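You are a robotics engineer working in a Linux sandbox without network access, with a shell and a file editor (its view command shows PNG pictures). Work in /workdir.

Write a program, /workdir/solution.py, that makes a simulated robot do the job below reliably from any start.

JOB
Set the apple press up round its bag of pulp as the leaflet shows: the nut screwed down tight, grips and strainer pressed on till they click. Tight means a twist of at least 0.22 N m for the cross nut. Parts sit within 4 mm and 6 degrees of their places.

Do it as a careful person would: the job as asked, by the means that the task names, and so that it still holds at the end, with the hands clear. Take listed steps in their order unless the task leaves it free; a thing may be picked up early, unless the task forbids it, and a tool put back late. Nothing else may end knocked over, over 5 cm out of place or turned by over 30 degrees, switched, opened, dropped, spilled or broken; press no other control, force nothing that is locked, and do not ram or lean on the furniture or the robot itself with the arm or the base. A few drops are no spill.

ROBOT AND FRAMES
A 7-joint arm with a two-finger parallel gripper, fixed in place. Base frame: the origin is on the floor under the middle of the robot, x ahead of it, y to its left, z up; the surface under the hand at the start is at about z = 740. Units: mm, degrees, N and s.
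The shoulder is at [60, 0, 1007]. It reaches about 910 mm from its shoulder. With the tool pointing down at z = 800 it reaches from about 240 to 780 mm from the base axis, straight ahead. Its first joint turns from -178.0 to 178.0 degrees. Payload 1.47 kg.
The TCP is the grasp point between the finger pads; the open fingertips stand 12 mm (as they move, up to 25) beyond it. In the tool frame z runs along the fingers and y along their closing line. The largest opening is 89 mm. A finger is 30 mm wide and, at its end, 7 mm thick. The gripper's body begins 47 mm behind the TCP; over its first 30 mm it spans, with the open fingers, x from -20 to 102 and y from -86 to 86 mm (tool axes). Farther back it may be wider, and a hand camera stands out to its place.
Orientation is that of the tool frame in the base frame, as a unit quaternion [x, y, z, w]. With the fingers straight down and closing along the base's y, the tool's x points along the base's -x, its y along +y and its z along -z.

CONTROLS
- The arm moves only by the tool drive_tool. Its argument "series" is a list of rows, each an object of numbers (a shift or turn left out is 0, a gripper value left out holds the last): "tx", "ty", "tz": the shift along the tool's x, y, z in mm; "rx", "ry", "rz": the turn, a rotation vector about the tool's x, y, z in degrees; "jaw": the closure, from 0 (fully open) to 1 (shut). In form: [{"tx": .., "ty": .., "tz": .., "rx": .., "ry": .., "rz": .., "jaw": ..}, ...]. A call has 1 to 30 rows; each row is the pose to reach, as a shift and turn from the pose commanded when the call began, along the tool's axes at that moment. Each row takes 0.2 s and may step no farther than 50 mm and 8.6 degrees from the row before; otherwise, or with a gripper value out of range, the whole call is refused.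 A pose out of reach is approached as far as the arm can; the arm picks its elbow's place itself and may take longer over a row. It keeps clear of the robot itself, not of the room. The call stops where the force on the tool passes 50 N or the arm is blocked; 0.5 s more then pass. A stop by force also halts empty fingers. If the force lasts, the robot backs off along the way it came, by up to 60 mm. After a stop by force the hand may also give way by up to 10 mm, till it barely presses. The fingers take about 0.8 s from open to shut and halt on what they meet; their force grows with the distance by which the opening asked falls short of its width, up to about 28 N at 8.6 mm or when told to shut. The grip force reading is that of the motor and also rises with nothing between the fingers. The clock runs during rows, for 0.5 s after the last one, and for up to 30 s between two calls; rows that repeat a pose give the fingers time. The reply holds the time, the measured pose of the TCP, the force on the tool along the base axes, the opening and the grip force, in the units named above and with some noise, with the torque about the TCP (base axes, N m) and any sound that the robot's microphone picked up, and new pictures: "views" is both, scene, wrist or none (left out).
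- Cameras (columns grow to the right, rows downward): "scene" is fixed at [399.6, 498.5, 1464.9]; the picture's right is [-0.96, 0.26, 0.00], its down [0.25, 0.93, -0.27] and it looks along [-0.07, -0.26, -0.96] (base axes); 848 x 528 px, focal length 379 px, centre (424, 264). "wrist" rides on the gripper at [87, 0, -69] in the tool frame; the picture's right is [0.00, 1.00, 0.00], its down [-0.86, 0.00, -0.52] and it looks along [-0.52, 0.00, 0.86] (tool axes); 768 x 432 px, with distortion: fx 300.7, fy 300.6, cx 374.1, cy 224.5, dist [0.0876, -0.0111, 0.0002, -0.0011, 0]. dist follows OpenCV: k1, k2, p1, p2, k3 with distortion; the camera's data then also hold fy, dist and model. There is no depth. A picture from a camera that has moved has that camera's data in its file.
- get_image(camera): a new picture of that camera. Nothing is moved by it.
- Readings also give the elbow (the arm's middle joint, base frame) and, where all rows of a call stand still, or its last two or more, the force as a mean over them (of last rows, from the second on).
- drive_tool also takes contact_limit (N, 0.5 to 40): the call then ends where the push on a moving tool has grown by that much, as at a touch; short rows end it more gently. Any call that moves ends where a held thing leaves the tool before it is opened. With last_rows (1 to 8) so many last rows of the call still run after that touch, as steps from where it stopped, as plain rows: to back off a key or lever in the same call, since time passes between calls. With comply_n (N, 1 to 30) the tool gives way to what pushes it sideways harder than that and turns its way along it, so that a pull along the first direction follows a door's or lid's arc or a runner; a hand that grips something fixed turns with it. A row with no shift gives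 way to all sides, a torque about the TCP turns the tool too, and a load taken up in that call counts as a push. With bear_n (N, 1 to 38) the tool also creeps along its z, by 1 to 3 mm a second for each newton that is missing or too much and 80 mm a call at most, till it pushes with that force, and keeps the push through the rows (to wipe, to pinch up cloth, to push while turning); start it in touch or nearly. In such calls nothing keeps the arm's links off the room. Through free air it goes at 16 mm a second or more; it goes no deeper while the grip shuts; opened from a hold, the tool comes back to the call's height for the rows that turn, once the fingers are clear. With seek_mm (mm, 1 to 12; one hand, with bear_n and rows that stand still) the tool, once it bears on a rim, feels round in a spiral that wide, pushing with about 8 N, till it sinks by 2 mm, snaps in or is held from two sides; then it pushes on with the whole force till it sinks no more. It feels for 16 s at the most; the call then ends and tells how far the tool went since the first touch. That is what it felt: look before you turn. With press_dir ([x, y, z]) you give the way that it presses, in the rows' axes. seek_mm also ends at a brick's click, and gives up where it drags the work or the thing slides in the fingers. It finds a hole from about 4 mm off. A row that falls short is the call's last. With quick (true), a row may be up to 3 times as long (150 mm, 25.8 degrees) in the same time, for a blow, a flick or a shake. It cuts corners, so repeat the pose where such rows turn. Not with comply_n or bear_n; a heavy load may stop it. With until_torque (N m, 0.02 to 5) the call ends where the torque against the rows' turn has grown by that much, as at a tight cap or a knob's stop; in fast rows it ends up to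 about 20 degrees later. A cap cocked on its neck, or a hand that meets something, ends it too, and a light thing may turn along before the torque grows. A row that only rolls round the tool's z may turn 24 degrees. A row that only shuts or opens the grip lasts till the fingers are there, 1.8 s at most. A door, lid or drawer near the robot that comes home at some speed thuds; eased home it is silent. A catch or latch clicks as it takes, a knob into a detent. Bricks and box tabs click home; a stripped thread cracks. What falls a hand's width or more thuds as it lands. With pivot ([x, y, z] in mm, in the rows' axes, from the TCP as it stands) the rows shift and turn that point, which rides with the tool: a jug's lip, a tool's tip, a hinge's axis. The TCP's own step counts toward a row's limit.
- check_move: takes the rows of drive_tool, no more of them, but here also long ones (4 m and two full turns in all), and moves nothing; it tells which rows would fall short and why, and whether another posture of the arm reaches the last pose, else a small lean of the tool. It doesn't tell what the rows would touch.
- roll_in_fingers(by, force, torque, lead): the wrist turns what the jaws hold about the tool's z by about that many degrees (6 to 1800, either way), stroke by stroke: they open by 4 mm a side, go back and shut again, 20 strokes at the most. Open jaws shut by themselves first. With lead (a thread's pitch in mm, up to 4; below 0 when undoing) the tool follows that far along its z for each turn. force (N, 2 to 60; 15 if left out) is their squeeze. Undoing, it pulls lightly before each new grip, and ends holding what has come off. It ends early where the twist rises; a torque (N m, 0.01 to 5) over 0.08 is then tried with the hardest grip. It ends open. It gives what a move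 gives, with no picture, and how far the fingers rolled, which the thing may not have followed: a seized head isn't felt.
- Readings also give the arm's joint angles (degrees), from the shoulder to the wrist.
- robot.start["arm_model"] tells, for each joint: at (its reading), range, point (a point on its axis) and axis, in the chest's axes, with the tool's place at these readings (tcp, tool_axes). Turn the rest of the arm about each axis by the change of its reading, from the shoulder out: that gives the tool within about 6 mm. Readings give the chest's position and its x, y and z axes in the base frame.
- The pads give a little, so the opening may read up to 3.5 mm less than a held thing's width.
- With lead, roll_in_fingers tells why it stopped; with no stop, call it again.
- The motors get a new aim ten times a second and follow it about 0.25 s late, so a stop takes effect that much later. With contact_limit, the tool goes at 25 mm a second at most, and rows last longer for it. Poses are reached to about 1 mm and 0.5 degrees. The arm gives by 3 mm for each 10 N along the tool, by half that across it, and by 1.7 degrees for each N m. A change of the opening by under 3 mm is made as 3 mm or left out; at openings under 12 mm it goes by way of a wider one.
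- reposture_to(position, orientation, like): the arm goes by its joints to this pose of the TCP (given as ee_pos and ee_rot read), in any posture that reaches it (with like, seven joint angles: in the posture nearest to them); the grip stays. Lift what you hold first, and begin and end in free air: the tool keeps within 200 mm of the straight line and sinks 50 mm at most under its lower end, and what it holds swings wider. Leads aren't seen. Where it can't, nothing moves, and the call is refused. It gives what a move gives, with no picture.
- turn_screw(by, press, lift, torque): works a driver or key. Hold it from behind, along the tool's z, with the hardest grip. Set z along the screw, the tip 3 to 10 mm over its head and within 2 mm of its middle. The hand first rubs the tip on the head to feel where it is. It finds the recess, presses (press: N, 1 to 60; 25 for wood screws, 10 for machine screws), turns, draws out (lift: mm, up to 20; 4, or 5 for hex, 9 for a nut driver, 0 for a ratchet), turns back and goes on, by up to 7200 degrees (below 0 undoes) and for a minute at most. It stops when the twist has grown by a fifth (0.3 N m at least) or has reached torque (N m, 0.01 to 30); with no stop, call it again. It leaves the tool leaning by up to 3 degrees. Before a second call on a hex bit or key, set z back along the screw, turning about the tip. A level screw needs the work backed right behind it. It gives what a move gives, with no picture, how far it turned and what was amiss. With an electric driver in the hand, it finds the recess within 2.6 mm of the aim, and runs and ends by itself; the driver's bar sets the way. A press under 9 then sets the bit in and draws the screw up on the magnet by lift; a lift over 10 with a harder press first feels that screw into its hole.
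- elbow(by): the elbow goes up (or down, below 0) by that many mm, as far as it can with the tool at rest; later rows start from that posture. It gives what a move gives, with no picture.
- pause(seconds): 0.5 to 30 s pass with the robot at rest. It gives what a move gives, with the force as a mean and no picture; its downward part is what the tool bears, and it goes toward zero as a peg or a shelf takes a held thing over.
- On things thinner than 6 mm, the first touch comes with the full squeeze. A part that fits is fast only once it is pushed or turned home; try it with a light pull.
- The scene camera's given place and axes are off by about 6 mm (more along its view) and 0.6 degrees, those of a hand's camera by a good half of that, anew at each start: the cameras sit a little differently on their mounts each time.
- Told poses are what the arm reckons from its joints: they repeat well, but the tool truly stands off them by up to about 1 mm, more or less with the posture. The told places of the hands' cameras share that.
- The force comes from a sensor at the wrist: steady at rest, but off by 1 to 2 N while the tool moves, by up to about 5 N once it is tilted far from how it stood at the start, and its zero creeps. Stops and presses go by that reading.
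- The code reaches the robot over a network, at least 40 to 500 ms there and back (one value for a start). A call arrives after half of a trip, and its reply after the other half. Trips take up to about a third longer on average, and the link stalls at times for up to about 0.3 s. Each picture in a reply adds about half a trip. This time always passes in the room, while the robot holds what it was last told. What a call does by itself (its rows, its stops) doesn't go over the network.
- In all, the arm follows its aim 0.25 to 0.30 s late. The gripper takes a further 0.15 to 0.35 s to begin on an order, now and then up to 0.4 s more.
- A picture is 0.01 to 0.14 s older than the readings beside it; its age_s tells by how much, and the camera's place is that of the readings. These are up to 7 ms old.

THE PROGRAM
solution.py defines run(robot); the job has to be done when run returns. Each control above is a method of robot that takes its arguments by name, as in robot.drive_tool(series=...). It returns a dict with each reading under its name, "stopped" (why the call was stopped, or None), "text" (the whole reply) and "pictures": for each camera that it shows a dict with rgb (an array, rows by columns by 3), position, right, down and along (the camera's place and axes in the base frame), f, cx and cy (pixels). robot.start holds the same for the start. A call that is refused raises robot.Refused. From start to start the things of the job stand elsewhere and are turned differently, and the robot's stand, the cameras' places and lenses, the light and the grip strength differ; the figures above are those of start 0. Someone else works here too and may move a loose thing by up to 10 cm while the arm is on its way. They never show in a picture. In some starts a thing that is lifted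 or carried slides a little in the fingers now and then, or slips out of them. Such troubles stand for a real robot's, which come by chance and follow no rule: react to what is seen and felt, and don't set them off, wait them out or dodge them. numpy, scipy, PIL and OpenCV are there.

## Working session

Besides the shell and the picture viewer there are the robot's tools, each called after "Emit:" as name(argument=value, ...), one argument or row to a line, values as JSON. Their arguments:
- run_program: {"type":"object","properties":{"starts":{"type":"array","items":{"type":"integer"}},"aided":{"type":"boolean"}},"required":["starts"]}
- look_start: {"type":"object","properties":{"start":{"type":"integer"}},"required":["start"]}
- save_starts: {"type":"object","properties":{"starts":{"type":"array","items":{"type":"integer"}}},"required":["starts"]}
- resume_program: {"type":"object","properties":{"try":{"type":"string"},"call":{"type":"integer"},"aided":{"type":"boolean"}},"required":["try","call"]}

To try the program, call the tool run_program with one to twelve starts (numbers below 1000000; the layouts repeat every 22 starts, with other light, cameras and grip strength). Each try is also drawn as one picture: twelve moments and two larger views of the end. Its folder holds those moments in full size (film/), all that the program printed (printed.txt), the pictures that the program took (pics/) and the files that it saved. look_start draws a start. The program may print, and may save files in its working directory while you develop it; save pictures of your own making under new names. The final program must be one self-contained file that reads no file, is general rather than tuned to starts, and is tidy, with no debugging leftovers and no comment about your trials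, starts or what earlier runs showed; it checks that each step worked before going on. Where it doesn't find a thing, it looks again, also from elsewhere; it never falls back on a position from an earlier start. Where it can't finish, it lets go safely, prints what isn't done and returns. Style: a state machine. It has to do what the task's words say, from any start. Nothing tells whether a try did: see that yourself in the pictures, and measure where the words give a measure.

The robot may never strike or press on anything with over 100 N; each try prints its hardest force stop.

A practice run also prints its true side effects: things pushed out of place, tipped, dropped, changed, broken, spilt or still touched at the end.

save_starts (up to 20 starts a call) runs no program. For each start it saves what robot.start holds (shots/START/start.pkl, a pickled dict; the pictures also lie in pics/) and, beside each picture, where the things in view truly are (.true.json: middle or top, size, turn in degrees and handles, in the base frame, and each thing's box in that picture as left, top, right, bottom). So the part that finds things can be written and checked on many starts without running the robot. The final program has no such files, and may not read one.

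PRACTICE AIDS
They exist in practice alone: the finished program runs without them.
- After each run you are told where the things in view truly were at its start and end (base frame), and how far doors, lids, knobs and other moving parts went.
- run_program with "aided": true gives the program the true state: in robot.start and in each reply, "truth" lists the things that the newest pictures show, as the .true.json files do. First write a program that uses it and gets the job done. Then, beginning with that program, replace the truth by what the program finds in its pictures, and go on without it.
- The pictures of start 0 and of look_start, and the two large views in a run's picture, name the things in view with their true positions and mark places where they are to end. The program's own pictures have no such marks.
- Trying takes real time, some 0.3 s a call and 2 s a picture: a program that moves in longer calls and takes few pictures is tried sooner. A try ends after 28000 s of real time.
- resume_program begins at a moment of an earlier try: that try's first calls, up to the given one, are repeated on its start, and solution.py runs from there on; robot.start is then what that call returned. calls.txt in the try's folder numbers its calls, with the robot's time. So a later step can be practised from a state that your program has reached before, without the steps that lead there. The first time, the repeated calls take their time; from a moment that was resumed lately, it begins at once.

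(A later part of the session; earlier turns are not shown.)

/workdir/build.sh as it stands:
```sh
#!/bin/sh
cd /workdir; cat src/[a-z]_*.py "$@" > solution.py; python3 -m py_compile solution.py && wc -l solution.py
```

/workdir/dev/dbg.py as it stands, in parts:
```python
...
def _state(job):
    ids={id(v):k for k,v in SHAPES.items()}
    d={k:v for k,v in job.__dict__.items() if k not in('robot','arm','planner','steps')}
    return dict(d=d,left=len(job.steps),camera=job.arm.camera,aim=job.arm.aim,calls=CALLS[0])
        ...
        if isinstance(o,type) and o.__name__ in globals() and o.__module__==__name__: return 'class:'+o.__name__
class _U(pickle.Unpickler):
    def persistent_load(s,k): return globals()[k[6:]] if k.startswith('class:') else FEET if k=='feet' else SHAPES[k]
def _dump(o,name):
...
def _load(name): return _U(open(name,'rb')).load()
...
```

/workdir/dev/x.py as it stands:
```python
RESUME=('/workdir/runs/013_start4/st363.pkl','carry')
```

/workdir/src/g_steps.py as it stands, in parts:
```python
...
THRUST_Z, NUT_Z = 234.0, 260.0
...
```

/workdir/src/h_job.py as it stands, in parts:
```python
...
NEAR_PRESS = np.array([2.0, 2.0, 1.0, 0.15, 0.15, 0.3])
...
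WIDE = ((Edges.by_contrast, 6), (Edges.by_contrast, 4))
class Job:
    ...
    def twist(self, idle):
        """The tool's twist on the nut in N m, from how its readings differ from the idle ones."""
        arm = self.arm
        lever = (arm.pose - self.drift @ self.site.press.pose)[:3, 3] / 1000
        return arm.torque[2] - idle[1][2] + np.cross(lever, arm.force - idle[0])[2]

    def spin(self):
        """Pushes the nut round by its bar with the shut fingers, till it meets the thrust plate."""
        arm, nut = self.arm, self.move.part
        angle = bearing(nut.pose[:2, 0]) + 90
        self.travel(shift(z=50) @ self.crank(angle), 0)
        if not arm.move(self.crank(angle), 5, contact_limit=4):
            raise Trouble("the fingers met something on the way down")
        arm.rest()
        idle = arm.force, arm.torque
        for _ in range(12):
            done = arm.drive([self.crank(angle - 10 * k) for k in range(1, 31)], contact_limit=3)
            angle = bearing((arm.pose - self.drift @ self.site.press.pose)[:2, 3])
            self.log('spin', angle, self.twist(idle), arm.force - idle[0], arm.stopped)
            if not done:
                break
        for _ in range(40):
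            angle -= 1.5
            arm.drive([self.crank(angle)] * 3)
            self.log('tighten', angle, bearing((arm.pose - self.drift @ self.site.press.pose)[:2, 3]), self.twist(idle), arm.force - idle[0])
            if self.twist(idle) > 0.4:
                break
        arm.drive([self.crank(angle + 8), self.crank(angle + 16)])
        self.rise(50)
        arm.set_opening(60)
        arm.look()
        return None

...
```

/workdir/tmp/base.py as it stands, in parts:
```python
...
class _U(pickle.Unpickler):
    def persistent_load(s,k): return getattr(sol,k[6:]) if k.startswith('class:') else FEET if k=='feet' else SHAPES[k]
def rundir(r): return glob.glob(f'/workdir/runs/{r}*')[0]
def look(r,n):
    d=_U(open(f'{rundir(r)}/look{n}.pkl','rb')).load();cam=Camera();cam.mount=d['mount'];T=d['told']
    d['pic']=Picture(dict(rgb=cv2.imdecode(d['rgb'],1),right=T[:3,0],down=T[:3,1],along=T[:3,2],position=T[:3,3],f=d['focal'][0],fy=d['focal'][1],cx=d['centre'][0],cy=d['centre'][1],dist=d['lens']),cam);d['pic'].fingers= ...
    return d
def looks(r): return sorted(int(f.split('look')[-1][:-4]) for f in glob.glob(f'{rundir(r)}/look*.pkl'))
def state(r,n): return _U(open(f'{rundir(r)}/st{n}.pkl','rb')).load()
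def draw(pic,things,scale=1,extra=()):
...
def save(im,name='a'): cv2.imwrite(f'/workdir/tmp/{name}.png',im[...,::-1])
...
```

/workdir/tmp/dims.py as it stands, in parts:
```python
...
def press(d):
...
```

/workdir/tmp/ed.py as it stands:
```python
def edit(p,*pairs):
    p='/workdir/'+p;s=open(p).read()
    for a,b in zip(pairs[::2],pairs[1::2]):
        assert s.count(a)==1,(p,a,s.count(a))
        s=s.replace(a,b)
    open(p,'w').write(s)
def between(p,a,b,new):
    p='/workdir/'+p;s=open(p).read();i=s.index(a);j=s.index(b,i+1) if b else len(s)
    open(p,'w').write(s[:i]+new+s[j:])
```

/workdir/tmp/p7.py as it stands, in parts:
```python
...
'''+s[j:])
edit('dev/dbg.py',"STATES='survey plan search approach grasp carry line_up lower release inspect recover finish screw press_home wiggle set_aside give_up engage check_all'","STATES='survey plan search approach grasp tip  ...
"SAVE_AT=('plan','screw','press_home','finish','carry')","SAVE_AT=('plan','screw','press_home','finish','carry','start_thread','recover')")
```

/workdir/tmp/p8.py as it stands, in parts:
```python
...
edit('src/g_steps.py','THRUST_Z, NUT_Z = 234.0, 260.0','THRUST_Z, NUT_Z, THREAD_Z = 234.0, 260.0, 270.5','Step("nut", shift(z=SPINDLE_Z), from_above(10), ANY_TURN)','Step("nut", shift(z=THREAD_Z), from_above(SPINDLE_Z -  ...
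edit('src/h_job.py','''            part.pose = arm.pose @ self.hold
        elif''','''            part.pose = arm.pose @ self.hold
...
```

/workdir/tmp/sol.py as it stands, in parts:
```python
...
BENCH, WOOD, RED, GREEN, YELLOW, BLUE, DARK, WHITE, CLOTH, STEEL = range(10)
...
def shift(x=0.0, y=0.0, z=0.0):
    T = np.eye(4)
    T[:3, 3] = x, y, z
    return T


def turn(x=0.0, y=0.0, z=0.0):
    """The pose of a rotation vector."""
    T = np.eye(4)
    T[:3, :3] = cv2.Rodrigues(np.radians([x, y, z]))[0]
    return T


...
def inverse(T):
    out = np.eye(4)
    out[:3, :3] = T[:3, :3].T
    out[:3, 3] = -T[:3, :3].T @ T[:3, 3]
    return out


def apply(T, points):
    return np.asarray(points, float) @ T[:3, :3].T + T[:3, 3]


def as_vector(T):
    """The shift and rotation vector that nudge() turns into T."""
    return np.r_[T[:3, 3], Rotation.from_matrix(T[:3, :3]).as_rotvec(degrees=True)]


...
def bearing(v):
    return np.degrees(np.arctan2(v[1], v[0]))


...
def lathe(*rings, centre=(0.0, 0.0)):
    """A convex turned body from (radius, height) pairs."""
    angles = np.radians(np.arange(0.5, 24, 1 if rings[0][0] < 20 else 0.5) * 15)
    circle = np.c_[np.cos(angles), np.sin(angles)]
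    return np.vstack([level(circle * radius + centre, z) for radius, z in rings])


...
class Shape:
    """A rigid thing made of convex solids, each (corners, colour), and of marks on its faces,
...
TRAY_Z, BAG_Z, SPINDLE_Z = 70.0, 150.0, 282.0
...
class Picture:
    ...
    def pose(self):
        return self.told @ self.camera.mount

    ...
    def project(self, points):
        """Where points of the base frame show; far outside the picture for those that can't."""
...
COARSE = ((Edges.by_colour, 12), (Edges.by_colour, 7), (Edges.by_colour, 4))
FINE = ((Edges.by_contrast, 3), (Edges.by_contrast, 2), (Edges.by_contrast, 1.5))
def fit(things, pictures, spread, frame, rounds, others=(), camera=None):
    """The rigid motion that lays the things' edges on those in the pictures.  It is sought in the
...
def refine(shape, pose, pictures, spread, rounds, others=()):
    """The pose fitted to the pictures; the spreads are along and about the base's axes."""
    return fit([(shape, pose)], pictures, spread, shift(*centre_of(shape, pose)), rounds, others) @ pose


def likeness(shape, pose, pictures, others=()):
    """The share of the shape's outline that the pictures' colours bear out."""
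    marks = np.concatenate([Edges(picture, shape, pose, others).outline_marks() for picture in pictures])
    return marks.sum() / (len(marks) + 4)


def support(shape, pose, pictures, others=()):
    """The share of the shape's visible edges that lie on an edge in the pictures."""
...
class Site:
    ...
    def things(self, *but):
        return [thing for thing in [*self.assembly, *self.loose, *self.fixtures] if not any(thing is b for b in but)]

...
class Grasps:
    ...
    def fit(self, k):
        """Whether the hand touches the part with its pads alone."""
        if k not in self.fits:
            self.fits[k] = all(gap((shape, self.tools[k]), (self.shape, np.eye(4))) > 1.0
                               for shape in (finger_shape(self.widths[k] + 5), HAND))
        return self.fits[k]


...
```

Emit:
resume_program(
  try="013_start4",
  call=363,
)

```text
start 4: the program crashed; ended at 753 s after 0 calls; force stops 0; side effects: press nut is still touched; picture: runs/014_start4/film.png
truly, at the start (base frame, mm): half plate middle [440.0, -324.0, 758.0], turned -90.0 degrees; half plate middle [566.0, -327.0, 758.0], turned -86.0 degrees; press block middle [269.0, -90.0, 752.0], turned -98.0 degrees; press block middle [286.0, -270.0, 752.0], turned -36.0 degrees; press block middle [308.0, -360.0, 752.0], turned 2.0 degrees; press block middle [279.0, -408.0, 752.0], turned -4.0 degrees; press block middle [364.0, -482.0, 752.0], turned 33.0 degrees; press block middle [324.0, -611.0, 752.0], turned -68.0 degrees; thrust plate middle [509.0, -507.0, 753.0], turned -91.0 degrees; blue juice dish middle [304.0, 116.0, 762.0], turned 22.0 degrees; green basket half middle [662.0, 141.0, 792.0], turned -161.0 degrees; red basket half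 middle [435.0, 141.0, 792.0], turned 88.0 degrees; basket pin middle [449.0, 333.0, 795.0], turned -90.0 degrees; basket pin middle [504.0, 333.0, 795.0], turned -90.0 degrees; cross nut middle [280.0, 297.0, 755.0], turned -94.0 degrees; outlet strainer middle [395.0, 333.0, 791.0], turned -90.0 degrees
truly, at the end (base frame, mm): half plate middle [522.0, -102.0, 908.0], turned -90.0 degrees; half plate middle [447.0, -102.0, 908.0], turned 90.0 degrees; press block middle [486.0, -63.0, 962.0], turned 0.0 degrees; press block middle [485.0, -139.0, 962.0], turned 0.0 degrees; press block middle [447.0, -102.0, 946.0], turned -90.0 degrees; press block middle [523.0, -102.0, 946.0], turned -90.0 degrees; press block middle [485.0, -140.0, 930.0], turned 180.0 degrees; press block middle [485.0, -64.0, 930.0], turned 0.0 degrees; thrust plate middle [484.0, -101.0, 987.0], turned -52.0 degrees; blue juice dish middle [304.0, 116.0, 762.0], turned 22.0 degrees; green basket half middle [523.0, -102.0, 862.0], turned -90.0 degrees; red basket half middle [447.0, -102.0, 862.0], turned 90.0 degrees; basket pin middle [485.0, -200.0, 868.0], turned 136.0 degrees; cross nut middle [312.0, 295.0, 870.0], turned -95.0 degrees; outlet strainer middle [395.0, 333.0, 791.0], turned -90.0 degrees; yellow grip middle [599.0, -518.0, 752.0], turned -57.0 degrees
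Traceback (most recent call last):
  File "solution.py", line 1814, in run
    s=_load(RESUME[0]);job.__dict__.update(s['d']);job.steps=list(LEAFLET[len(LEAFLET)-s['left']:]);job.arm.camera=s['camera'];job.arm.aim=s['aim'];CALLS[0]=s['calls']
  File "solution.py", line 1786, in _load
    def _load(name): return _U(open(name,'rb')).load()
                            ~~~~~~~~~~~~~~~~~~~~~~~~^^
  File "solution.py", line 1758, in __getattr__
    f=getattr(s._r,name)
              ^^^^
  File "solution.py", line 1758, in __getattr__
    f=getattr(s._r,name)
              ^^^^
  File "solution.py", line 1758, in __getattr__
    f=getattr(s._r,name)
              ^^^^
RecursionError: maximum recursion depth exceeded
```

```bash
cd /workdir; cat > tmp/e1.py <<'E'
from ed import *
edit('dev/dbg.py',"('robot','arm','planner','steps')","('robot','arm','planner','steps','survey')","        f=getattr(s._r,name)\n","        if name.startswith('_'): raise AttributeError(name)\n        f=getattr(s._r,name)\n","job.__dict__.update(s['d'])","s['d'].pop('survey',0);job.__dict__.update(s['d'])")
E
cd tmp; python3 e1.py; cd ..; ./build.sh dev/dbg.py dev/x.py; python3 -c "
import solution as S
s=S._load('/workdir/runs/013_start4/st363.pkl');print(s['d'].keys())"
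```

```text
1820 solution.pyTraceback (most recent call last):
  File "<string>", line 3, in <module>
    s=S._load('/workdir/runs/013_start4/st363.pkl');print(s['d'].keys())
  File "/workdir/solution.py", line 1787, in _load
    def _load(name): return _U(open(name,'rb')).load()
                            ~~~~~~~~~~~~~~~~~~~~~~~~^^
AttributeError: Can't get attribute 'Robot' on <module '__main__' (<class '_frozen_importlib.BuiltinImporter'>)>
```

```bash
cd /workdir; cat > tmp/e1.py <<'E'
from ed import *
new='''class _Dummy:
    survey=plan=carry=None
class _U(pickle.Unpickler):
    def find_class(s,m,n): return _Dummy if m=='__main__' else super().find_class(m,n)
'''
edit('dev/dbg.py',"class _U(pickle.Unpickler):\n",new)
edit('tmp/base.py',"class _U(pickle.Unpickler):\n",new,"getattr(sol,k[6:])","getattr(sol,k[6:],_Dummy)")
E
cd tmp; python3 e1.py; cd ..; ./build.sh dev/dbg.py dev/x.py; python3 -c "
import solution as S
s=S._load('/workdir/runs/013_start4/st363.pkl');print(s['d'].keys())"
```

```text
1823 solution.pyTraceback (most recent call last):
  File "<string>", line 3, in <module>
    s=S._load('/workdir/runs/013_start4/st363.pkl');print(s['d'].keys())
  File "/workdir/solution.py", line 1790, in _load
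    def _load(name): return _U(open(name,'rb')).load()
                            ~~~~~~~~~~~~~~~~~~~~~~~~^^
AttributeError: 'Job' object has no attribute 'g'
```

```bash
cd /workdir; echo "RESUME=('/workdir/runs/011_start4/st342.pkl','plan')" > dev/x.py; ./build.sh dev/dbg.py dev/x.py; python3 -c "
import solution as S
s=S._load('/workdir/runs/011_start4/st342.pkl');print(s['d'].keys())"
```

```text
1823 solution.py
dict_keys(['site', 'move', 'tries', 'shunned', 'held', 'hold', 'drift', 'on_bench'])
```

Emit:
resume_program(
  try="011_start4",
  call=342,
)

```text
start 4: the program ran to its end; ended at 911 s after 91 calls; force stops 0; side effects: none; picture: runs/015_start4/film.png
truly, at the start (base frame, mm): half plate middle [440.0, -324.0, 758.0], turned -90.0 degrees; half plate middle [566.0, -327.0, 758.0], turned -86.0 degrees; press block middle [269.0, -90.0, 752.0], turned -98.0 degrees; press block middle [286.0, -270.0, 752.0], turned -36.0 degrees; press block middle [308.0, -360.0, 752.0], turned 2.0 degrees; press block middle [279.0, -408.0, 752.0], turned -4.0 degrees; press block middle [364.0, -482.0, 752.0], turned 33.0 degrees; press block middle [324.0, -611.0, 752.0], turned -68.0 degrees; thrust plate middle [509.0, -507.0, 753.0], turned -91.0 degrees; blue juice dish middle [304.0, 116.0, 762.0], turned 22.0 degrees; green basket half middle [662.0, 141.0, 792.0], turned -161.0 degrees; red basket half middle [435.0, 141.0, 792.0], turned 88.0 degrees; basket pin middle [449.0, 333.0, 795.0], turned -90.0 degrees; basket pin middle [504.0, 333.0, 795.0], turned -90.0 degrees; cross nut middle [280.0, 297.0, 755.0], turned -94.0 degrees; outlet strainer middle [395.0, 333.0, 791.0], turned -90.0 degrees
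truly, at the end (base frame, mm): half plate middle [522.0, -102.0, 908.0], turned -90.0 degrees; half plate middle [447.0, -102.0, 908.0], turned 90.0 degrees; press block middle [486.0, -63.0, 962.0], turned 0.0 degrees; press block middle [485.0, -139.0, 962.0], turned 0.0 degrees; press block middle [447.0, -102.0, 946.0], turned -90.0 degrees; press block middle [523.0, -102.0, 946.0], turned -90.0 degrees; press block middle [485.0, -140.0, 930.0], turned 180.0 degrees; press block middle [485.0, -64.0, 930.0], turned 0.0 degrees; thrust plate middle [484.0, -101.0, 987.0], turned -52.0 degrees; blue juice dish middle [304.0, 116.0, 762.0], turned 22.0 degrees; green basket half middle [523.0, -102.0, 862.0], turned -90.0 degrees; red basket half middle [447.0, -102.0, 862.0], turned 90.0 degrees; basket pin middle [485.0, -200.0, 868.0], turned 136.0 degrees; basket pin middle [485.0, -2.0, 868.0], turned -29.0 degrees; cross nut middle [485.0, -102.0, 1024.0], turned 51.0 degrees; outlet strainer middle [395.0, 333.0, 791.0], turned -90.0 degrees
```

```bash
cd /workdir; grep -v 'look ' $(ls -d runs/*/ | tail -1)log.txt | cut -c1-600 | tail -n +12
```

```text
approach #355 t737 w24
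   seen 0.64 [-0.32 -0.31 0.12]
grasp #359 t744 w30
   grasp 30.40 30.00 [0.10 0.33 0.09 0.23 -0.08 -0.16] [-0.40 -0.80 0.40]
lift #364 t755 w37
   lifted 30.40 [0.2 -0.2 -3.1] [0.03 0.03 0.01]
   hold 0.64 8 [0.02 0.55 -0.46 -0.04 0.01 -0.12]
carry #366 t758 w41
line_up #369 t765 w49
   hold 0.74 1 [1.4 -0.1 -0.7 -0.0 0.8 0.1]
   press [0.3 1.9 -0.6 -0.0 0.1 -0.1]
lower #373 t770 w56
   lowered 0 3.98 True [0.6 -0.9 -3.0] [0.3 -1.4]
      drive_tool.the tool went since the first touch: [-0.2, 0.1, -0.1]
      STOP drive_tool: stopped in row 2: it sank and bears again, or is held from two sides; the commanded pose is now the measured one
   sought -0.22 [0.1 -1.0 -2.3] [0.2 -2.0] clock: 780.7
ee_pos: [484.1, -101.7, 1038.1]
ee_rot: [0.991, -0.131, 0.002, -0.002]
wrist_force: [0.1, -1.0, -2.3]
mean force: [0.13, -3.4, 4.53]
torque: [0.06, -0.01, 0.03]
width: 30.4
grasp_force: 28.3
joint angles: [-12.3, -8.5, -1.1, 114.5, 0.0, 73.8, 1.6]
elbow: [67.9, -2.8, 1304.9]
joints allow a turn about the tool's z of: [170.0, -180.0]
the tool went since the first touch: [-0.2, 0.1, -0.
start_thread #376 t781 w68
   started z 270.70 j7 162.80 F [-2.3 2.5 -0.3] T [0.00 -0.04 0.03] 30.40 None
release #377 t787 w76
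inspect #379 t791 w80
   press [0.9 1.6 -0.4 0.0 0.1 0.1]
   placed 0.75 [-1.3 -1.5 10.4 -0.9 0.4 -177.3]
spin #380 t791 w81
   spin -26.71 0.03 [1.00 0.60 -0.40] None
   spin 33.66 0.01 [0.20 0.60 0.00] None
   spin 94.50 -0.02 [-0.10 0.40 0.10] None
   spin -35.73 0.01 [0.40 0.40 0.20] stopped in row 14: the force on the tool changed by as much as was asked; the commanded pose now lies on the row's line, as far along as the tool got
   tighten -37.23 -37.81 -0.01 [0.50 0.00 0.40]
   tighten -38.73 -39.08 0.00 [0.70 0.00 0.40]
   tighten -40.23 -40.24 0.00 [0.80 0.00 0.30]
   tighten -41.73 -41.21 0.04 [1.5 0.8 0.4]
   tighten -43.23 -44.02 0.03 [1.4 0.6 0.2]
   tighten -44.73 -44.91 0.03 [1.00 1.00 -1.00]
   tighten -46.23 -46.70 0.02 [0.7 0.5 -2.3]
   tighten -47.73 -48.00 0.04 [1.1 0.9 -1.0]
   tighten -49.23 -49.82 0.05 [1.4 0.3 -0.2]
   tighten -50.73 -50.81 0.03 [0.6 1.3 -1.1]
   tighten -52.23 -52.64 0.03 [1.00 1.00 -0.80]
   tighten -53.73 -54.24 0.04 [1.2 0.5 -0.9]
   tighten -55.23 -55.15 0.04 [1.1 0.6 -0.1]
   tighten -56.73 -56.84 0.03 [1.4 -0.1 -0.6]
   tighten -58.23 -58.29 0.04 [1.5 0.1 -0.4]
   tighten -59.73 -60.16 0.01 [0.6 0.7 -1.2]
   tighten -61.23 -62.10 0.03 [0.80 0.30 -0.80]
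   tighten -62.73 -63.12 0.03 [1.00 0.10 -0.50]
   tighten -64.23 -64.46 0.03 [0.90 0.40 -0.50]
   tighten -65.73 -66.59 0.03 [0.80 0.40 -1.00]
   tighten -67.23 -67.18 0.04 [1.1 1.2 -2.1]
   tighten -68.73 -69.73 0.03 [1.00 0.10 -0.30]
   tighten -70.23 -71.51 0.06 [1.4 0.4 -0.2]
   tighten -71.73 -72.14 0.05 [1.2 0.6 -0.1]
   tighten -73.23 -73.10 0.06 [1.3 0.0 -0.2]
   tighten -74.73 -74.53 0.06 [1.4 0.9 -0.3]
   tighten -76.23 -76.27 0.05 [1.2 0.6 -0.3]
   tighten -77.73 -77.94 0.05 [1.3 0.8 -0.3]
   tighten -79.23 -79.98 0.05 [1.4 0.0 -0.2]
   tighten -80.73 -81.48 0.03 [0.9 -0.1 -1.7]
   tighten -82.23 -83.04 0.05 [1.5 0.5 -0.8]
   tighten -83.73 -85.05 0.04 [1.2 -0.1 -1.0]
   tighten -85.23 -86.04 0.02 [0.70 0.10 -0.10]
   tighten -86.73 -87.43 0.03 [0.90 0.20 -0.20]
   tighten -88.23 -89.05 0.05 [1.5 0.3 -0.1]
   tighten -89.73 -90.05 0.07 [1.7 -0.3 0.0]
   tighten -91.23 -91.54 0.02 [0.60 0.20 -0.20]
   tighten -92.73 -92.44 0.06 [1.6 -0.4 -0.8]
   tighten -94.23 -94.41 0.03 [0.80 0.30 -0.10]
   tighten -95.73 -96.92 0.04 [1.1 -0.4 -1.6]
```

```bash
cd /workdir; cat > tmp/e1.py <<'E'
from ed import *
edit('src/h_job.py',"range(1, 31)], contact_limit=3)","range(1, 31)], contact_limit=5)","self.twist(idle) > 0.4","self.twist(idle) > 0.5")
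E
cd tmp; python3 e1.py; cd ..; echo "RESUME=('/workdir/runs/015_start4/st380.pkl','spin')" > dev/x.py; ./build.sh dev/dbg.py dev/x.py; sed -n 378,383p runs/015_start4/calls.txt
```

```text
1823 solution.py
378 789.0 s drive_tool
379 791.1 s drive_tool
380 791.5 s get_image
381 793.7 s drive_tool
382 798.2 s reposture_to
383 800.3 s drive_tool
```

Emit:
resume_program(
  try="015_start4",
  call=380,
)

```text
start 4: the program ran to its end; ended at 926 s after 43 calls; force stops 0; side effects: none; picture: runs/016_start4/film.png
truly, at the start (base frame, mm): half plate middle [440.0, -324.0, 758.0], turned -90.0 degrees; half plate middle [566.0, -327.0, 758.0], turned -86.0 degrees; press block middle [269.0, -90.0, 752.0], turned -98.0 degrees; press block middle [286.0, -270.0, 752.0], turned -36.0 degrees; press block middle [308.0, -360.0, 752.0], turned 2.0 degrees; press block middle [279.0, -408.0, 752.0], turned -4.0 degrees; press block middle [364.0, -482.0, 752.0], turned 33.0 degrees; press block middle [324.0, -611.0, 752.0], turned -68.0 degrees; thrust plate middle [509.0, -507.0, 753.0], turned -91.0 degrees; blue juice dish middle [304.0, 116.0, 762.0], turned 22.0 degrees; green basket half middle [662.0, 141.0, 792.0], turned -161.0 degrees; red basket half middle [435.0, 141.0, 792.0], turned 88.0 degrees; basket pin middle [449.0, 333.0, 795.0], turned -90.0 degrees; basket pin middle [504.0, 333.0, 795.0], turned -90.0 degrees; cross nut middle [280.0, 297.0, 755.0], turned -94.0 degrees; outlet strainer middle [395.0, 333.0, 791.0], turned -90.0 degrees
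truly, at the end (base frame, mm): half plate middle [522.0, -102.0, 908.0], turned -90.0 degrees; half plate middle [447.0, -102.0, 908.0], turned 90.0 degrees; press block middle [486.0, -63.0, 962.0], turned 0.0 degrees; press block middle [485.0, -140.0, 962.0], turned -1.0 degrees; press block middle [447.0, -101.0, 946.0], turned -90.0 degrees; press block middle [523.0, -102.0, 946.0], turned -91.0 degrees; press block middle [485.0, -140.0, 930.0], turned 180.0 degrees; press block middle [485.0, -64.0, 930.0], turned 0.0 degrees; thrust plate middle [484.0, -101.0, 987.0], turned -53.0 degrees; blue juice dish middle [304.0, 116.0, 762.0], turned 22.0 degrees; green basket half middle [523.0, -102.0, 862.0], turned -90.0 degrees; red basket half middle [447.0, -102.0, 862.0], turned 90.0 degrees; basket pin middle [485.0, -200.0, 868.0], turned 136.0 degrees; basket pin middle [485.0, -2.0, 868.0], turned -29.0 degrees; cross nut middle [485.0, -102.0, 1020.0], turned 102.0 degrees; outlet strainer middle [395.0, 333.0, 791.0], turned -90.0 degrees
```

```bash
cd /workdir; grep -v 'look ' $(ls -d runs/*/ | tail -1)log.txt | cut -c1-200
```

```text
spin #380 t0 w69
   spin -27.84 0.00 [0.20 0.00 -0.20] None
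   spin 32.56 0.04 [-0.50 0.70 -0.50] None
   spin 93.13 0.03 [-0.70 -0.40 -0.60] None
   spin 153.46 0.07 [-0.8 -1.4 -0.3] None
   spin -147.56 0.02 [-1.0 -1.1 -0.8] None
   spin -88.94 -0.01 [0.10 -0.50 -0.30] None
   spin -17.20 -0.02 [0.10 -0.40 -0.50] stopped in row 30: the force on the tool changed by as much as was asked; the commanded pose now lies on the row's line, as far along as the tool got
   tighten -18.70 -19.25 -0.02 [-0.30 -0.20 -0.60]
   tighten -20.20 -20.95 -0.03 [-0.40 -0.50 -0.60]
   tighten -21.70 -22.12 -0.03 [-0.50 -0.60 -0.50]
   tighten -23.20 -22.40 0.06 [1.0 1.2 -0.7]
   tighten -24.70 -22.57 0.15 [2.3 2.6 -0.8]
   tighten -26.20 -23.33 0.19 [3.1 3.4 -0.7]
   tighten -27.70 -24.33 0.17 [1.3 4.5 0.8]
   tighten -29.20 -25.11 0.21 [3.2 4.3 0.6]
   tighten -30.70 -25.85 0.21 [2.0 5.7 0.5]
   tighten -32.20 -27.05 0.23 [4.4 5.4 0.5]
   tighten -33.70 -27.51 0.23 [3.1 6.9 0.9]
   tighten -35.20 -28.82 0.26 [3.5 7.4 0.7]
   tighten -36.70 -30.15 0.28 [4.1 8.0 0.9]
   tighten -38.20 -32.05 0.30 [6.0 7.0 -1.0]
   tighten -39.70 -32.30 0.31 [5.1 8.3 -0.8]
   tighten -41.20 -33.74 0.33 [5.6 9.0 -0.5]
   tighten -42.70 -34.47 0.35 [5.9 9.4 -0.4]
   tighten -44.20 -35.78 0.35 [6.2 9.4 -0.6]
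   tighten -45.70 -37.43 0.36 [7.1 8.8 -1.1]
   tighten -47.20 -38.11 0.38 [7.2 9.9 -1.0]
   tighten -48.70 -39.76 0.42 [8.6 9.7 -0.5]
   tighten -50.20 -40.94 0.43 [8.6 10.6 -0.5]
   tighten -51.70 -41.69 0.46 [9.4 11.0 -0.8]
   tighten -53.20 -43.21 0.49 [9.9 11.1 -1.0]
   tighten -54.70 -45.47 0.49 [10.6 10.3 -1.1]
   tighten -56.20 -46.12 0.48 [10.0 10.3 -1.0]
   tighten -57.70 -47.83 0.55 [11.9 10.7 -1.3]
```

```bash
cd /workdir/tmp; cat > t2.py <<'E'
from base import *
ims=[]
for r,n in [('013_start4',401),('013_start4',411),('013_start4',508),('016_start4',looks('016_start4')[-1]),('015_start4',380)]:
    d=look(r,n);site=d['site'];pic=d['pic'];nut=[t for t in site.loose if t.kind=='nut'][0]
    others=[(sh,d['drift']@T) for sh,T in site.things(nut)]
    t=time.time()
    G=[d['drift']@site.press.pose@shift(z=NUT_Z+h)@turn(z=a) for h in (0,8) for a in range(0,180,6)]
    L=np.array([likeness(nut.shape,g,[pic],others) for g in G])
    print(r,n,L.reshape(2,-1).max(0))
    res=[]
    for k in np.argsort(-L)[:3]:
        p=refine(nut.shape,G[k],[pic],np.array([1.5,1.5,5,.5,.5,6]),COARSE[1:]+WIDE+FINE,others)
        res.append((support(nut.shape,p,[pic],others),p));print('   ',res[-1][0],likeness(nut.shape,p,[pic],others),as_vector(inverse(d['drift']@site.press.pose)@p))
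    print(time.time()-t)
    p=max(res,key=lambda x:x[0])[1]
    ims.append(draw(pic,[(nut.shape,p)],1))
save(np.vstack([np.hstack(ims[:2]),np.hstack(ims[2:4])]))
E
python3 t2.py
```

```text
013_start4 401 [0.1  0.08 0.08 0.06 0.06 0.06 0.06 0.06 0.07 0.07 0.07 0.09 0.1  0.16 0.18 0.36 0.13 0.08 0.06 0.06 0.05 0.05 0.05 0.06 0.08 0.08 0.09 0.1  0.11 0.1 ]
    0.7234470586086819 0.4925357 [ -0.38  -3.04 269.42  -0.02  -0.06  87.87]
    0.7235453187667303 0.4916405 [ -0.39  -3.02 269.4   -0.01  -0.08  87.86]
    0.3431711368068311 0.25524622 [ -0.65  -1.28 263.72   0.25  -0.09  85.22]
0.6866493225097656
013_start4 411 [0.15 0.12 0.1  0.09 0.09 0.09 0.09 0.09 0.1  0.11 0.13 0.17 0.16 0.18 0.27 0.5  0.18 0.16 0.15 0.14 0.14 0.14 0.14 0.15 0.16 0.16 0.18 0.17 0.17 0.14]
    0.7541919478030996 0.56243217 [  0.26  -2.14 268.78  -0.07   0.17  88.79]
    0.7534942498112981 0.5618654 [  0.26  -2.12 268.77  -0.07   0.15  88.78]
    0.7510701539387574 0.56164515 [  0.23  -2.05 268.68  -0.03   0.1   88.76]
0.6936452388763428
013_start4 508 [0.04 0.04 0.05 0.06 0.06 0.09 0.07 0.07 0.08 0.07 0.07 0.06 0.06 0.07 0.07 0.06 0.06 0.05 0.07 0.08 0.1  0.09 0.09 0.07 0.11 0.3  0.21 0.1  0.06 0.05]
    0.7485640589779392 0.52603453 [ -0.91  -2.26 260.86   0.21   0.09 152.43]
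    0.7460673732250923 0.5261315 [ -0.91  -2.27 260.87   0.23   0.11 152.43]
    0.2576552329440051 0.22133885 [ -1.26  -1.07 269.57  -0.06   0.11 154.63]
0.6843249797821045
016_start4 423 [0.06 0.06 0.06 0.06 0.06 0.09 0.12 0.06 0.05 0.03 0.04 0.03 0.08 0.07 0.09 0.13 0.15 0.29 0.18 0.12 0.08 0.04 0.04 0.04 0.04 0.04 0.09 0.06 0.05 0.04]
    0.7206068288642914 0.39535365 [ -0.3   -1.44 261.29  -0.02   0.14 102.02]
    0.720948115240663 0.3963317 [ -0.14  -1.5  261.5   -0.08   0.19 102.14]
    0.32178785630273643 0.21836226 [ -0.85  -0.73 268.78   0.03   0.07  98.54]
0.6402223110198975
015_start4 380 [0.33 0.3  0.09 0.06 0.06 0.04 0.04 0.05 0.05 0.03 0.03 0.05 0.04 0.04 0.04 0.05 0.05 0.05 0.06 0.07 0.09 0.09 0.09 0.09 0.08 0.07 0.07 0.06 0.06 0.08]
    0.7411820624007007 0.763123 [ -0.49  -1.95 270.2    0.15   0.24   2.91]
    0.7423100144193505 0.7641997 [ -0.48  -1.96 270.18   0.13   0.23   2.91]
    0.7384268394951217 0.7655985 [ -0.43  -1.95 270.08   0.13   0.19   2.91]
0.76096510887146
```

View /workdir/tmp/a.png

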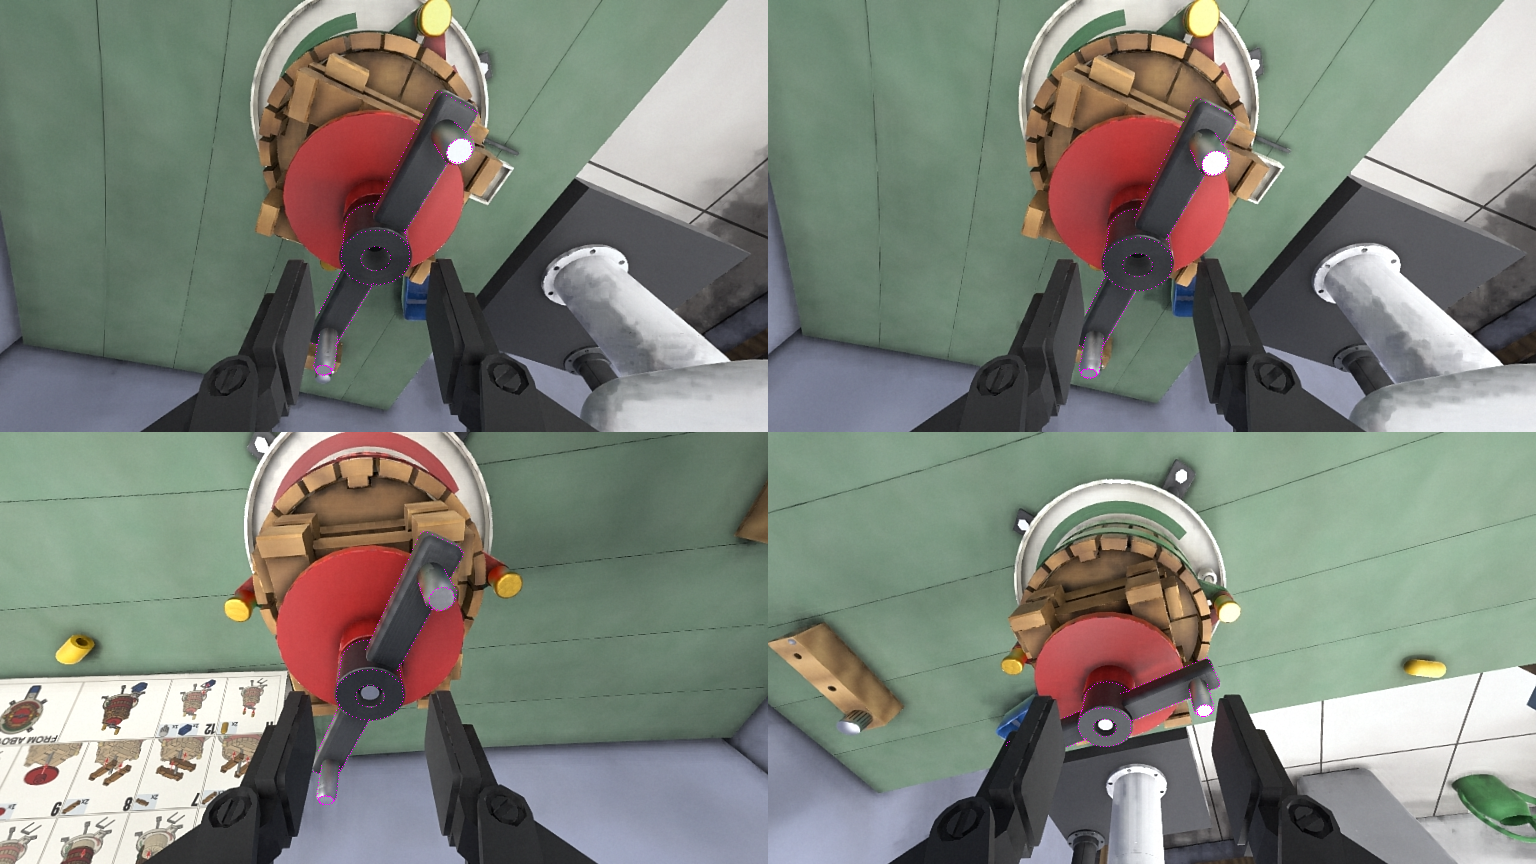

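```bash
cd /workdir/tmp; cat > t2.py <<'E'
from base import *
s=state('011_start4',342);site=s['d']['site']
print(as_vector(site.press.pose), as_vector(s['camera'].mount))
for t in site.fitted: print(t.kind,t.centre,as_vector(t.pose)[3:])
E
python3 t2.py; grep -E 'press \[|placed|plan |lowered' ../runs/011_start4/log.txt | cut -c1-110 | tail -62
```

```text
[ 485.6  -102.23  739.98    0.03   -0.25    0.13] [0.99 1.53 1.52 0.11 0.3  0.12]
green half [ 524.04 -104.09  862.4 ] [0.16 0.15 0.51]
red half [ 445.25 -103.66  861.57] [ -0.56  -0.05 179.98]
pin [484.68  -3.59 867.09] [ 0.79 -0.88 60.09]
pin [ 484.8  -202.23  866.86] [   0.05   -0.08 -134.71]
half plate [ 520.91 -102.61  907.06] [0.34 0.41 0.18]
half plate [ 447.62 -103.01  907.05] [   0.51    0.3  -179.65]
block [483.22 -65.71 929.1 ] [ 0.33 -0.23  0.16]
block [ 484.51 -141.36  929.99] [ -0.61  -0.45 179.84]
block [ 446.34 -103.71  946.05] [ 0.58 -0.5  89.78]
block [ 521.75 -103.74  946.07] [ 0.67 -1.17 89.68]
block [ 483.38 -141.76  961.71] [ -0.74  -0.22 179.71]
block [484.59 -65.18 962.49] [ 0.18 -0.34 -0.05]
thrust plate [ 482.99 -103.34  986.52] [  0.45   0.33 -89.93]
   press [0.2 0.4 1.2 -0.1 -0.1 0.0]
   placed 0.78 [-1.7 -0.3 -0.7 0.3 0.7 0.1]
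plan #146 t312 w335
   plan half plate False 2.37 [566.9 -327.5 758.5] [37.7 -22.6 19.1] [-0.17 -0.98]
   press [-0.1 1.1 0.6 -0.1 0.1 0.3]
   lowered 13.20 stopped in row 9: the force on the tool changed by as much as was asked; the commanded pose n
   press [-0.4 1.1 0.5 -0.1 -0.0 0.2]
   lowered 13.10 stopped in row 10: the force on the tool changed by as much as was asked; the commanded pose 
   press [-0.2 1.1 0.1 -0.1 0.0 0.3]
   lowered 12.93 stopped in row 9: the force on the tool changed by as much as was asked; the commanded pose n
   press [-0.4 1.3 0.9 -0.1 -0.0 0.2]
   lowered -0.90 stopped in row 9: the force on the tool changed by as much as was asked; the commanded pose n
   press [-0.00 0.87 -0.11 -0.05 -0.02 0.31]
   placed 0.88 [-0.25 0.42 -0.71 -0.17 0.08 0.23]
plan #190 t394 w429
   plan block False 3.11 [324.2 -613.0 751.2] [38.0 0.0 12.0] [-0.00 -1.00]
   press [-0.1 1.2 0.2 0.0 0.0 0.0]
   lowered -0.43 stopped in row 9: the force on the tool changed by as much as was asked; the commanded pose n
   press [0.3 1.2 0.7 0.0 0.1 -0.1]
   placed 0.87 [-1.5 -1.0 -0.9 0.3 0.0 0.0]
plan #212 t440 w480
   plan block False 3.26 [363.8 -483.1 751.3] [-38.0 0.0 12.0] [-0.00 -1.00]
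   press [-0.0 1.2 0.5 0.0 0.1 -0.2]
   lowered 1.65 stopped in row 7: the force on the tool changed by as much as was asked; the commanded pose no
   press [-0.1 1.4 0.5 -0.0 0.1 -0.2]
   placed 0.86 [0.3 1.3 0.0 -0.3 0.1 -0.3]
plan #233 t482 w526
   plan block False 3.53 [307.8 -361.2 751.2] [-8.0 0.0 12.5] [0.50 -0.87]
   press [-0.41 0.93 0.32 0.06 0.07 -0.07]
   lowered 2.17 stopped in row 6: the force on the tool changed by as much as was asked; the commanded pose no
   press [0.44 0.81 0.79 -0.04 0.01 0.05]
   placed 0.84 [-1.2 0.7 0.2 0.3 -0.7 -0.3]
plan #255 t529 w576
   plan block False 3.12 [278.5 -409.7 751.3] [-8.0 0.0 12.5] [0.50 -0.87]
   press [0.64 0.48 0.42 0.03 0.08 0.07]
   lowered 1.58 stopped in row 7: the force on the tool changed by as much as was asked; the commanded pose no
   press [0.89 0.52 0.37 0.09 0.11 -0.08]
   placed 0.90 [-1.3 0.7 -0.1 -0.1 -1.1 -0.4]
plan #278 t579 w623
   plan block False 3.27 [286.3 -269.7 751.0] [-28.0 0.0 12.0] [-0.00 -1.00]
   press [0.2 1.2 -0.5 -0.1 0.1 -0.2]
   lowered -0.24 stopped in row 9: the force on the tool changed by as much as was asked; the commanded pose n
   press [0.5 1.4 -0.1 -0.1 0.1 -0.2]
   placed 0.86 [1.3 1.7 -0.2 -0.1 0.2 -0.4]
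plan #299 t621 w665
   plan block False 6.02 [268.9 -91.0 751.1] [8.7 0.0 15.0] [-0.64 -0.77]
   press [0.1 1.3 -0.5 -0.1 0.1 -0.0]
   lowered -0.04 stopped in row 9: the force on the tool changed by as much as was asked; the commanded pose n
   press [0.6 2.1 -0.5 -0.0 0.2 0.0]
   placed 0.79 [0.05 -0.51 0.49 0.16 -0.09 -0.18]
plan #320 t663 w713
   plan thrust plate False 0.53 [508.5 -507.5 752.9] [-0.0 -0.0 12.0] [-0.00 -1.00]
   press [0.3 1.9 -0.5 -0.0 0.2 0.2]
   lowered 0.31 stopped in row 9: the force on the tool changed by as much as was asked; the commanded pose no
   press [0.3 1.9 -0.8 -0.0 0.1 -0.1]
   placed 0.86 [1.1 -1.6 -0.5 -0.2 0.5 -0.1]
plan #342 t707 w756
   plan nut True 6.27 [279.3 296.3 754.4] [58.0 -3.6 26.3] [-0.64 -0.77]
   lowered 23.60 None [1.1 -0.3 -2.5] [-18.8 -8.3]
   lowered 29.93 None [1.0 -0.3 -1.9] [-21.5 -9.0]
   lowered 57.33 None [0.9 -0.5 -1.9] [-32.9 -14.3]
   lowered 76.88 None [0.8 -0.7 -2.0] [-44.8 -20.5]
```

```bash
cd /workdir/tmp; cat > t2.py <<'E'
from base import *
SP=Shape([(lathe((5.8,BAG_Z),(5.8,SPINDLE_Z)),STEEL)],step=1.5)
ims=[]
for r in ('011_start4','010_start4'):
  for n in looks(r):
    d=look(r,n);site=d['site'];pic=d['pic']
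    if d['held'] is not None or np.hypot(*(d['tool']-site.press.pose)[:2,3])>120 or d['move'] is None: continue
    part=d['move'].part
    frame=site.press.pose@shift(z=BAG_Z)
    drift=fit(site.assembly,[pic],NEAR_PRESS,frame,WIDE[1:]+FINE,[(part.shape,d['drift']@part.pose)])
    others=[(sh,drift@T) for sh,T in site.things(site.press)]
    p=refine(SP,drift@site.press.pose,[pic],np.array([1.5,1.5,.5,0,0,0]),WIDE[1:]+FINE,others)
    print(r,n,part.kind,as_vector(inverse(frame)@drift@frame)[:3],'rel',as_vector(inverse(drift@site.press.pose)@p)[:3],'abs',apply(p,[0,0,282]),round(support(SP,p,[pic],others),2),bearing(d['tool'][:2,0]).round())
    c=pic.project(apply(p,[0,0,265])).astype(int);im=draw(pic,[(SP,p)],3)
    y,x=np.clip(c[1]*3-150,0,432*3-300),np.clip(c[0]*3-150,0,768*3-300)
    ims.append(im[y:y+300,x:x+300])
ims=ims[:15];ims+= [ims[0]*0]*(15-len(ims))
save(np.vstack([np.hstack(ims[k:k+5]) for k in (0,5,10)]))
E
python3 t2.py
```

```text
011_start4 56 green half [ 0.04 -0.01 -0.89] rel [-0.3  -0.27  0.09] abs [ 484.12 -102.6  1021.18] 0.78 91.0
011_start4 84 red half [-0.17  0.36  0.01] rel [-0.33 -0.16  0.  ] abs [ 483.62 -102.31 1021.99] 0.71 90.0
011_start4 103 pin [ 0.06  0.91 -0.44] rel [-0.23 -0.7   0.08] abs [ 484.42 -102.03 1021.62] 0.85 91.0
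011_start4 123 pin [0.09 1.59 0.6 ] rel [-0.06 -0.9  -0.1 ] abs [ 484.35 -101.16 1022.48] 0.8 -89.0
011_start4 146 half plate [0.23 0.4  1.2 ] rel [-0.18 -0.6  -0.02] abs [ 484.17 -102.28 1023.17] 0.83 -90.0
011_start4 190 half plate [-0.01  0.89 -0.12] rel [-0.6  -0.08  0.  ] abs [ 483.73 -101.44 1021.86] 0.83 91.0
011_start4 212 block [0.29 1.21 0.62] rel [ 0.58 -0.81 -0.  ] abs [ 485.45 -102.06 1022.6 ] 0.87 -0.0
011_start4 233 block [-0.12  1.39  0.47] rel [-0.23 -1.19  0.  ] abs [ 484.19 -102.17 1022.45] 0.87 -0.0
011_start4 255 block [0.34 0.82 0.7 ] rel [-1.4  -0.67  0.02] abs [ 483.33 -102.15 1022.7 ] 0.91 90.0
011_start4 278 block [0.93 0.53 0.44] rel [ 0.24 -0.21  0.04] abs [ 485.79 -102.25 1022.47] 0.91 90.0
011_start4 299 block [ 0.5   1.37 -0.06] rel [ 0.09 -1.44 -0.  ] abs [ 485.27 -102.29 1021.92] 0.85 -0.0
011_start4 320 block [ 0.65  2.08 -0.48] rel [ 0.41 -1.36  0.04] abs [ 485.81 -101.53 1021.54] 0.77 -0.0
011_start4 342 thrust plate [ 0.34  1.9  -0.74] rel [ 0.99 -2.18 -0.1 ] abs [ 485.96 -102.53 1021.15] 0.77 -14.0
```

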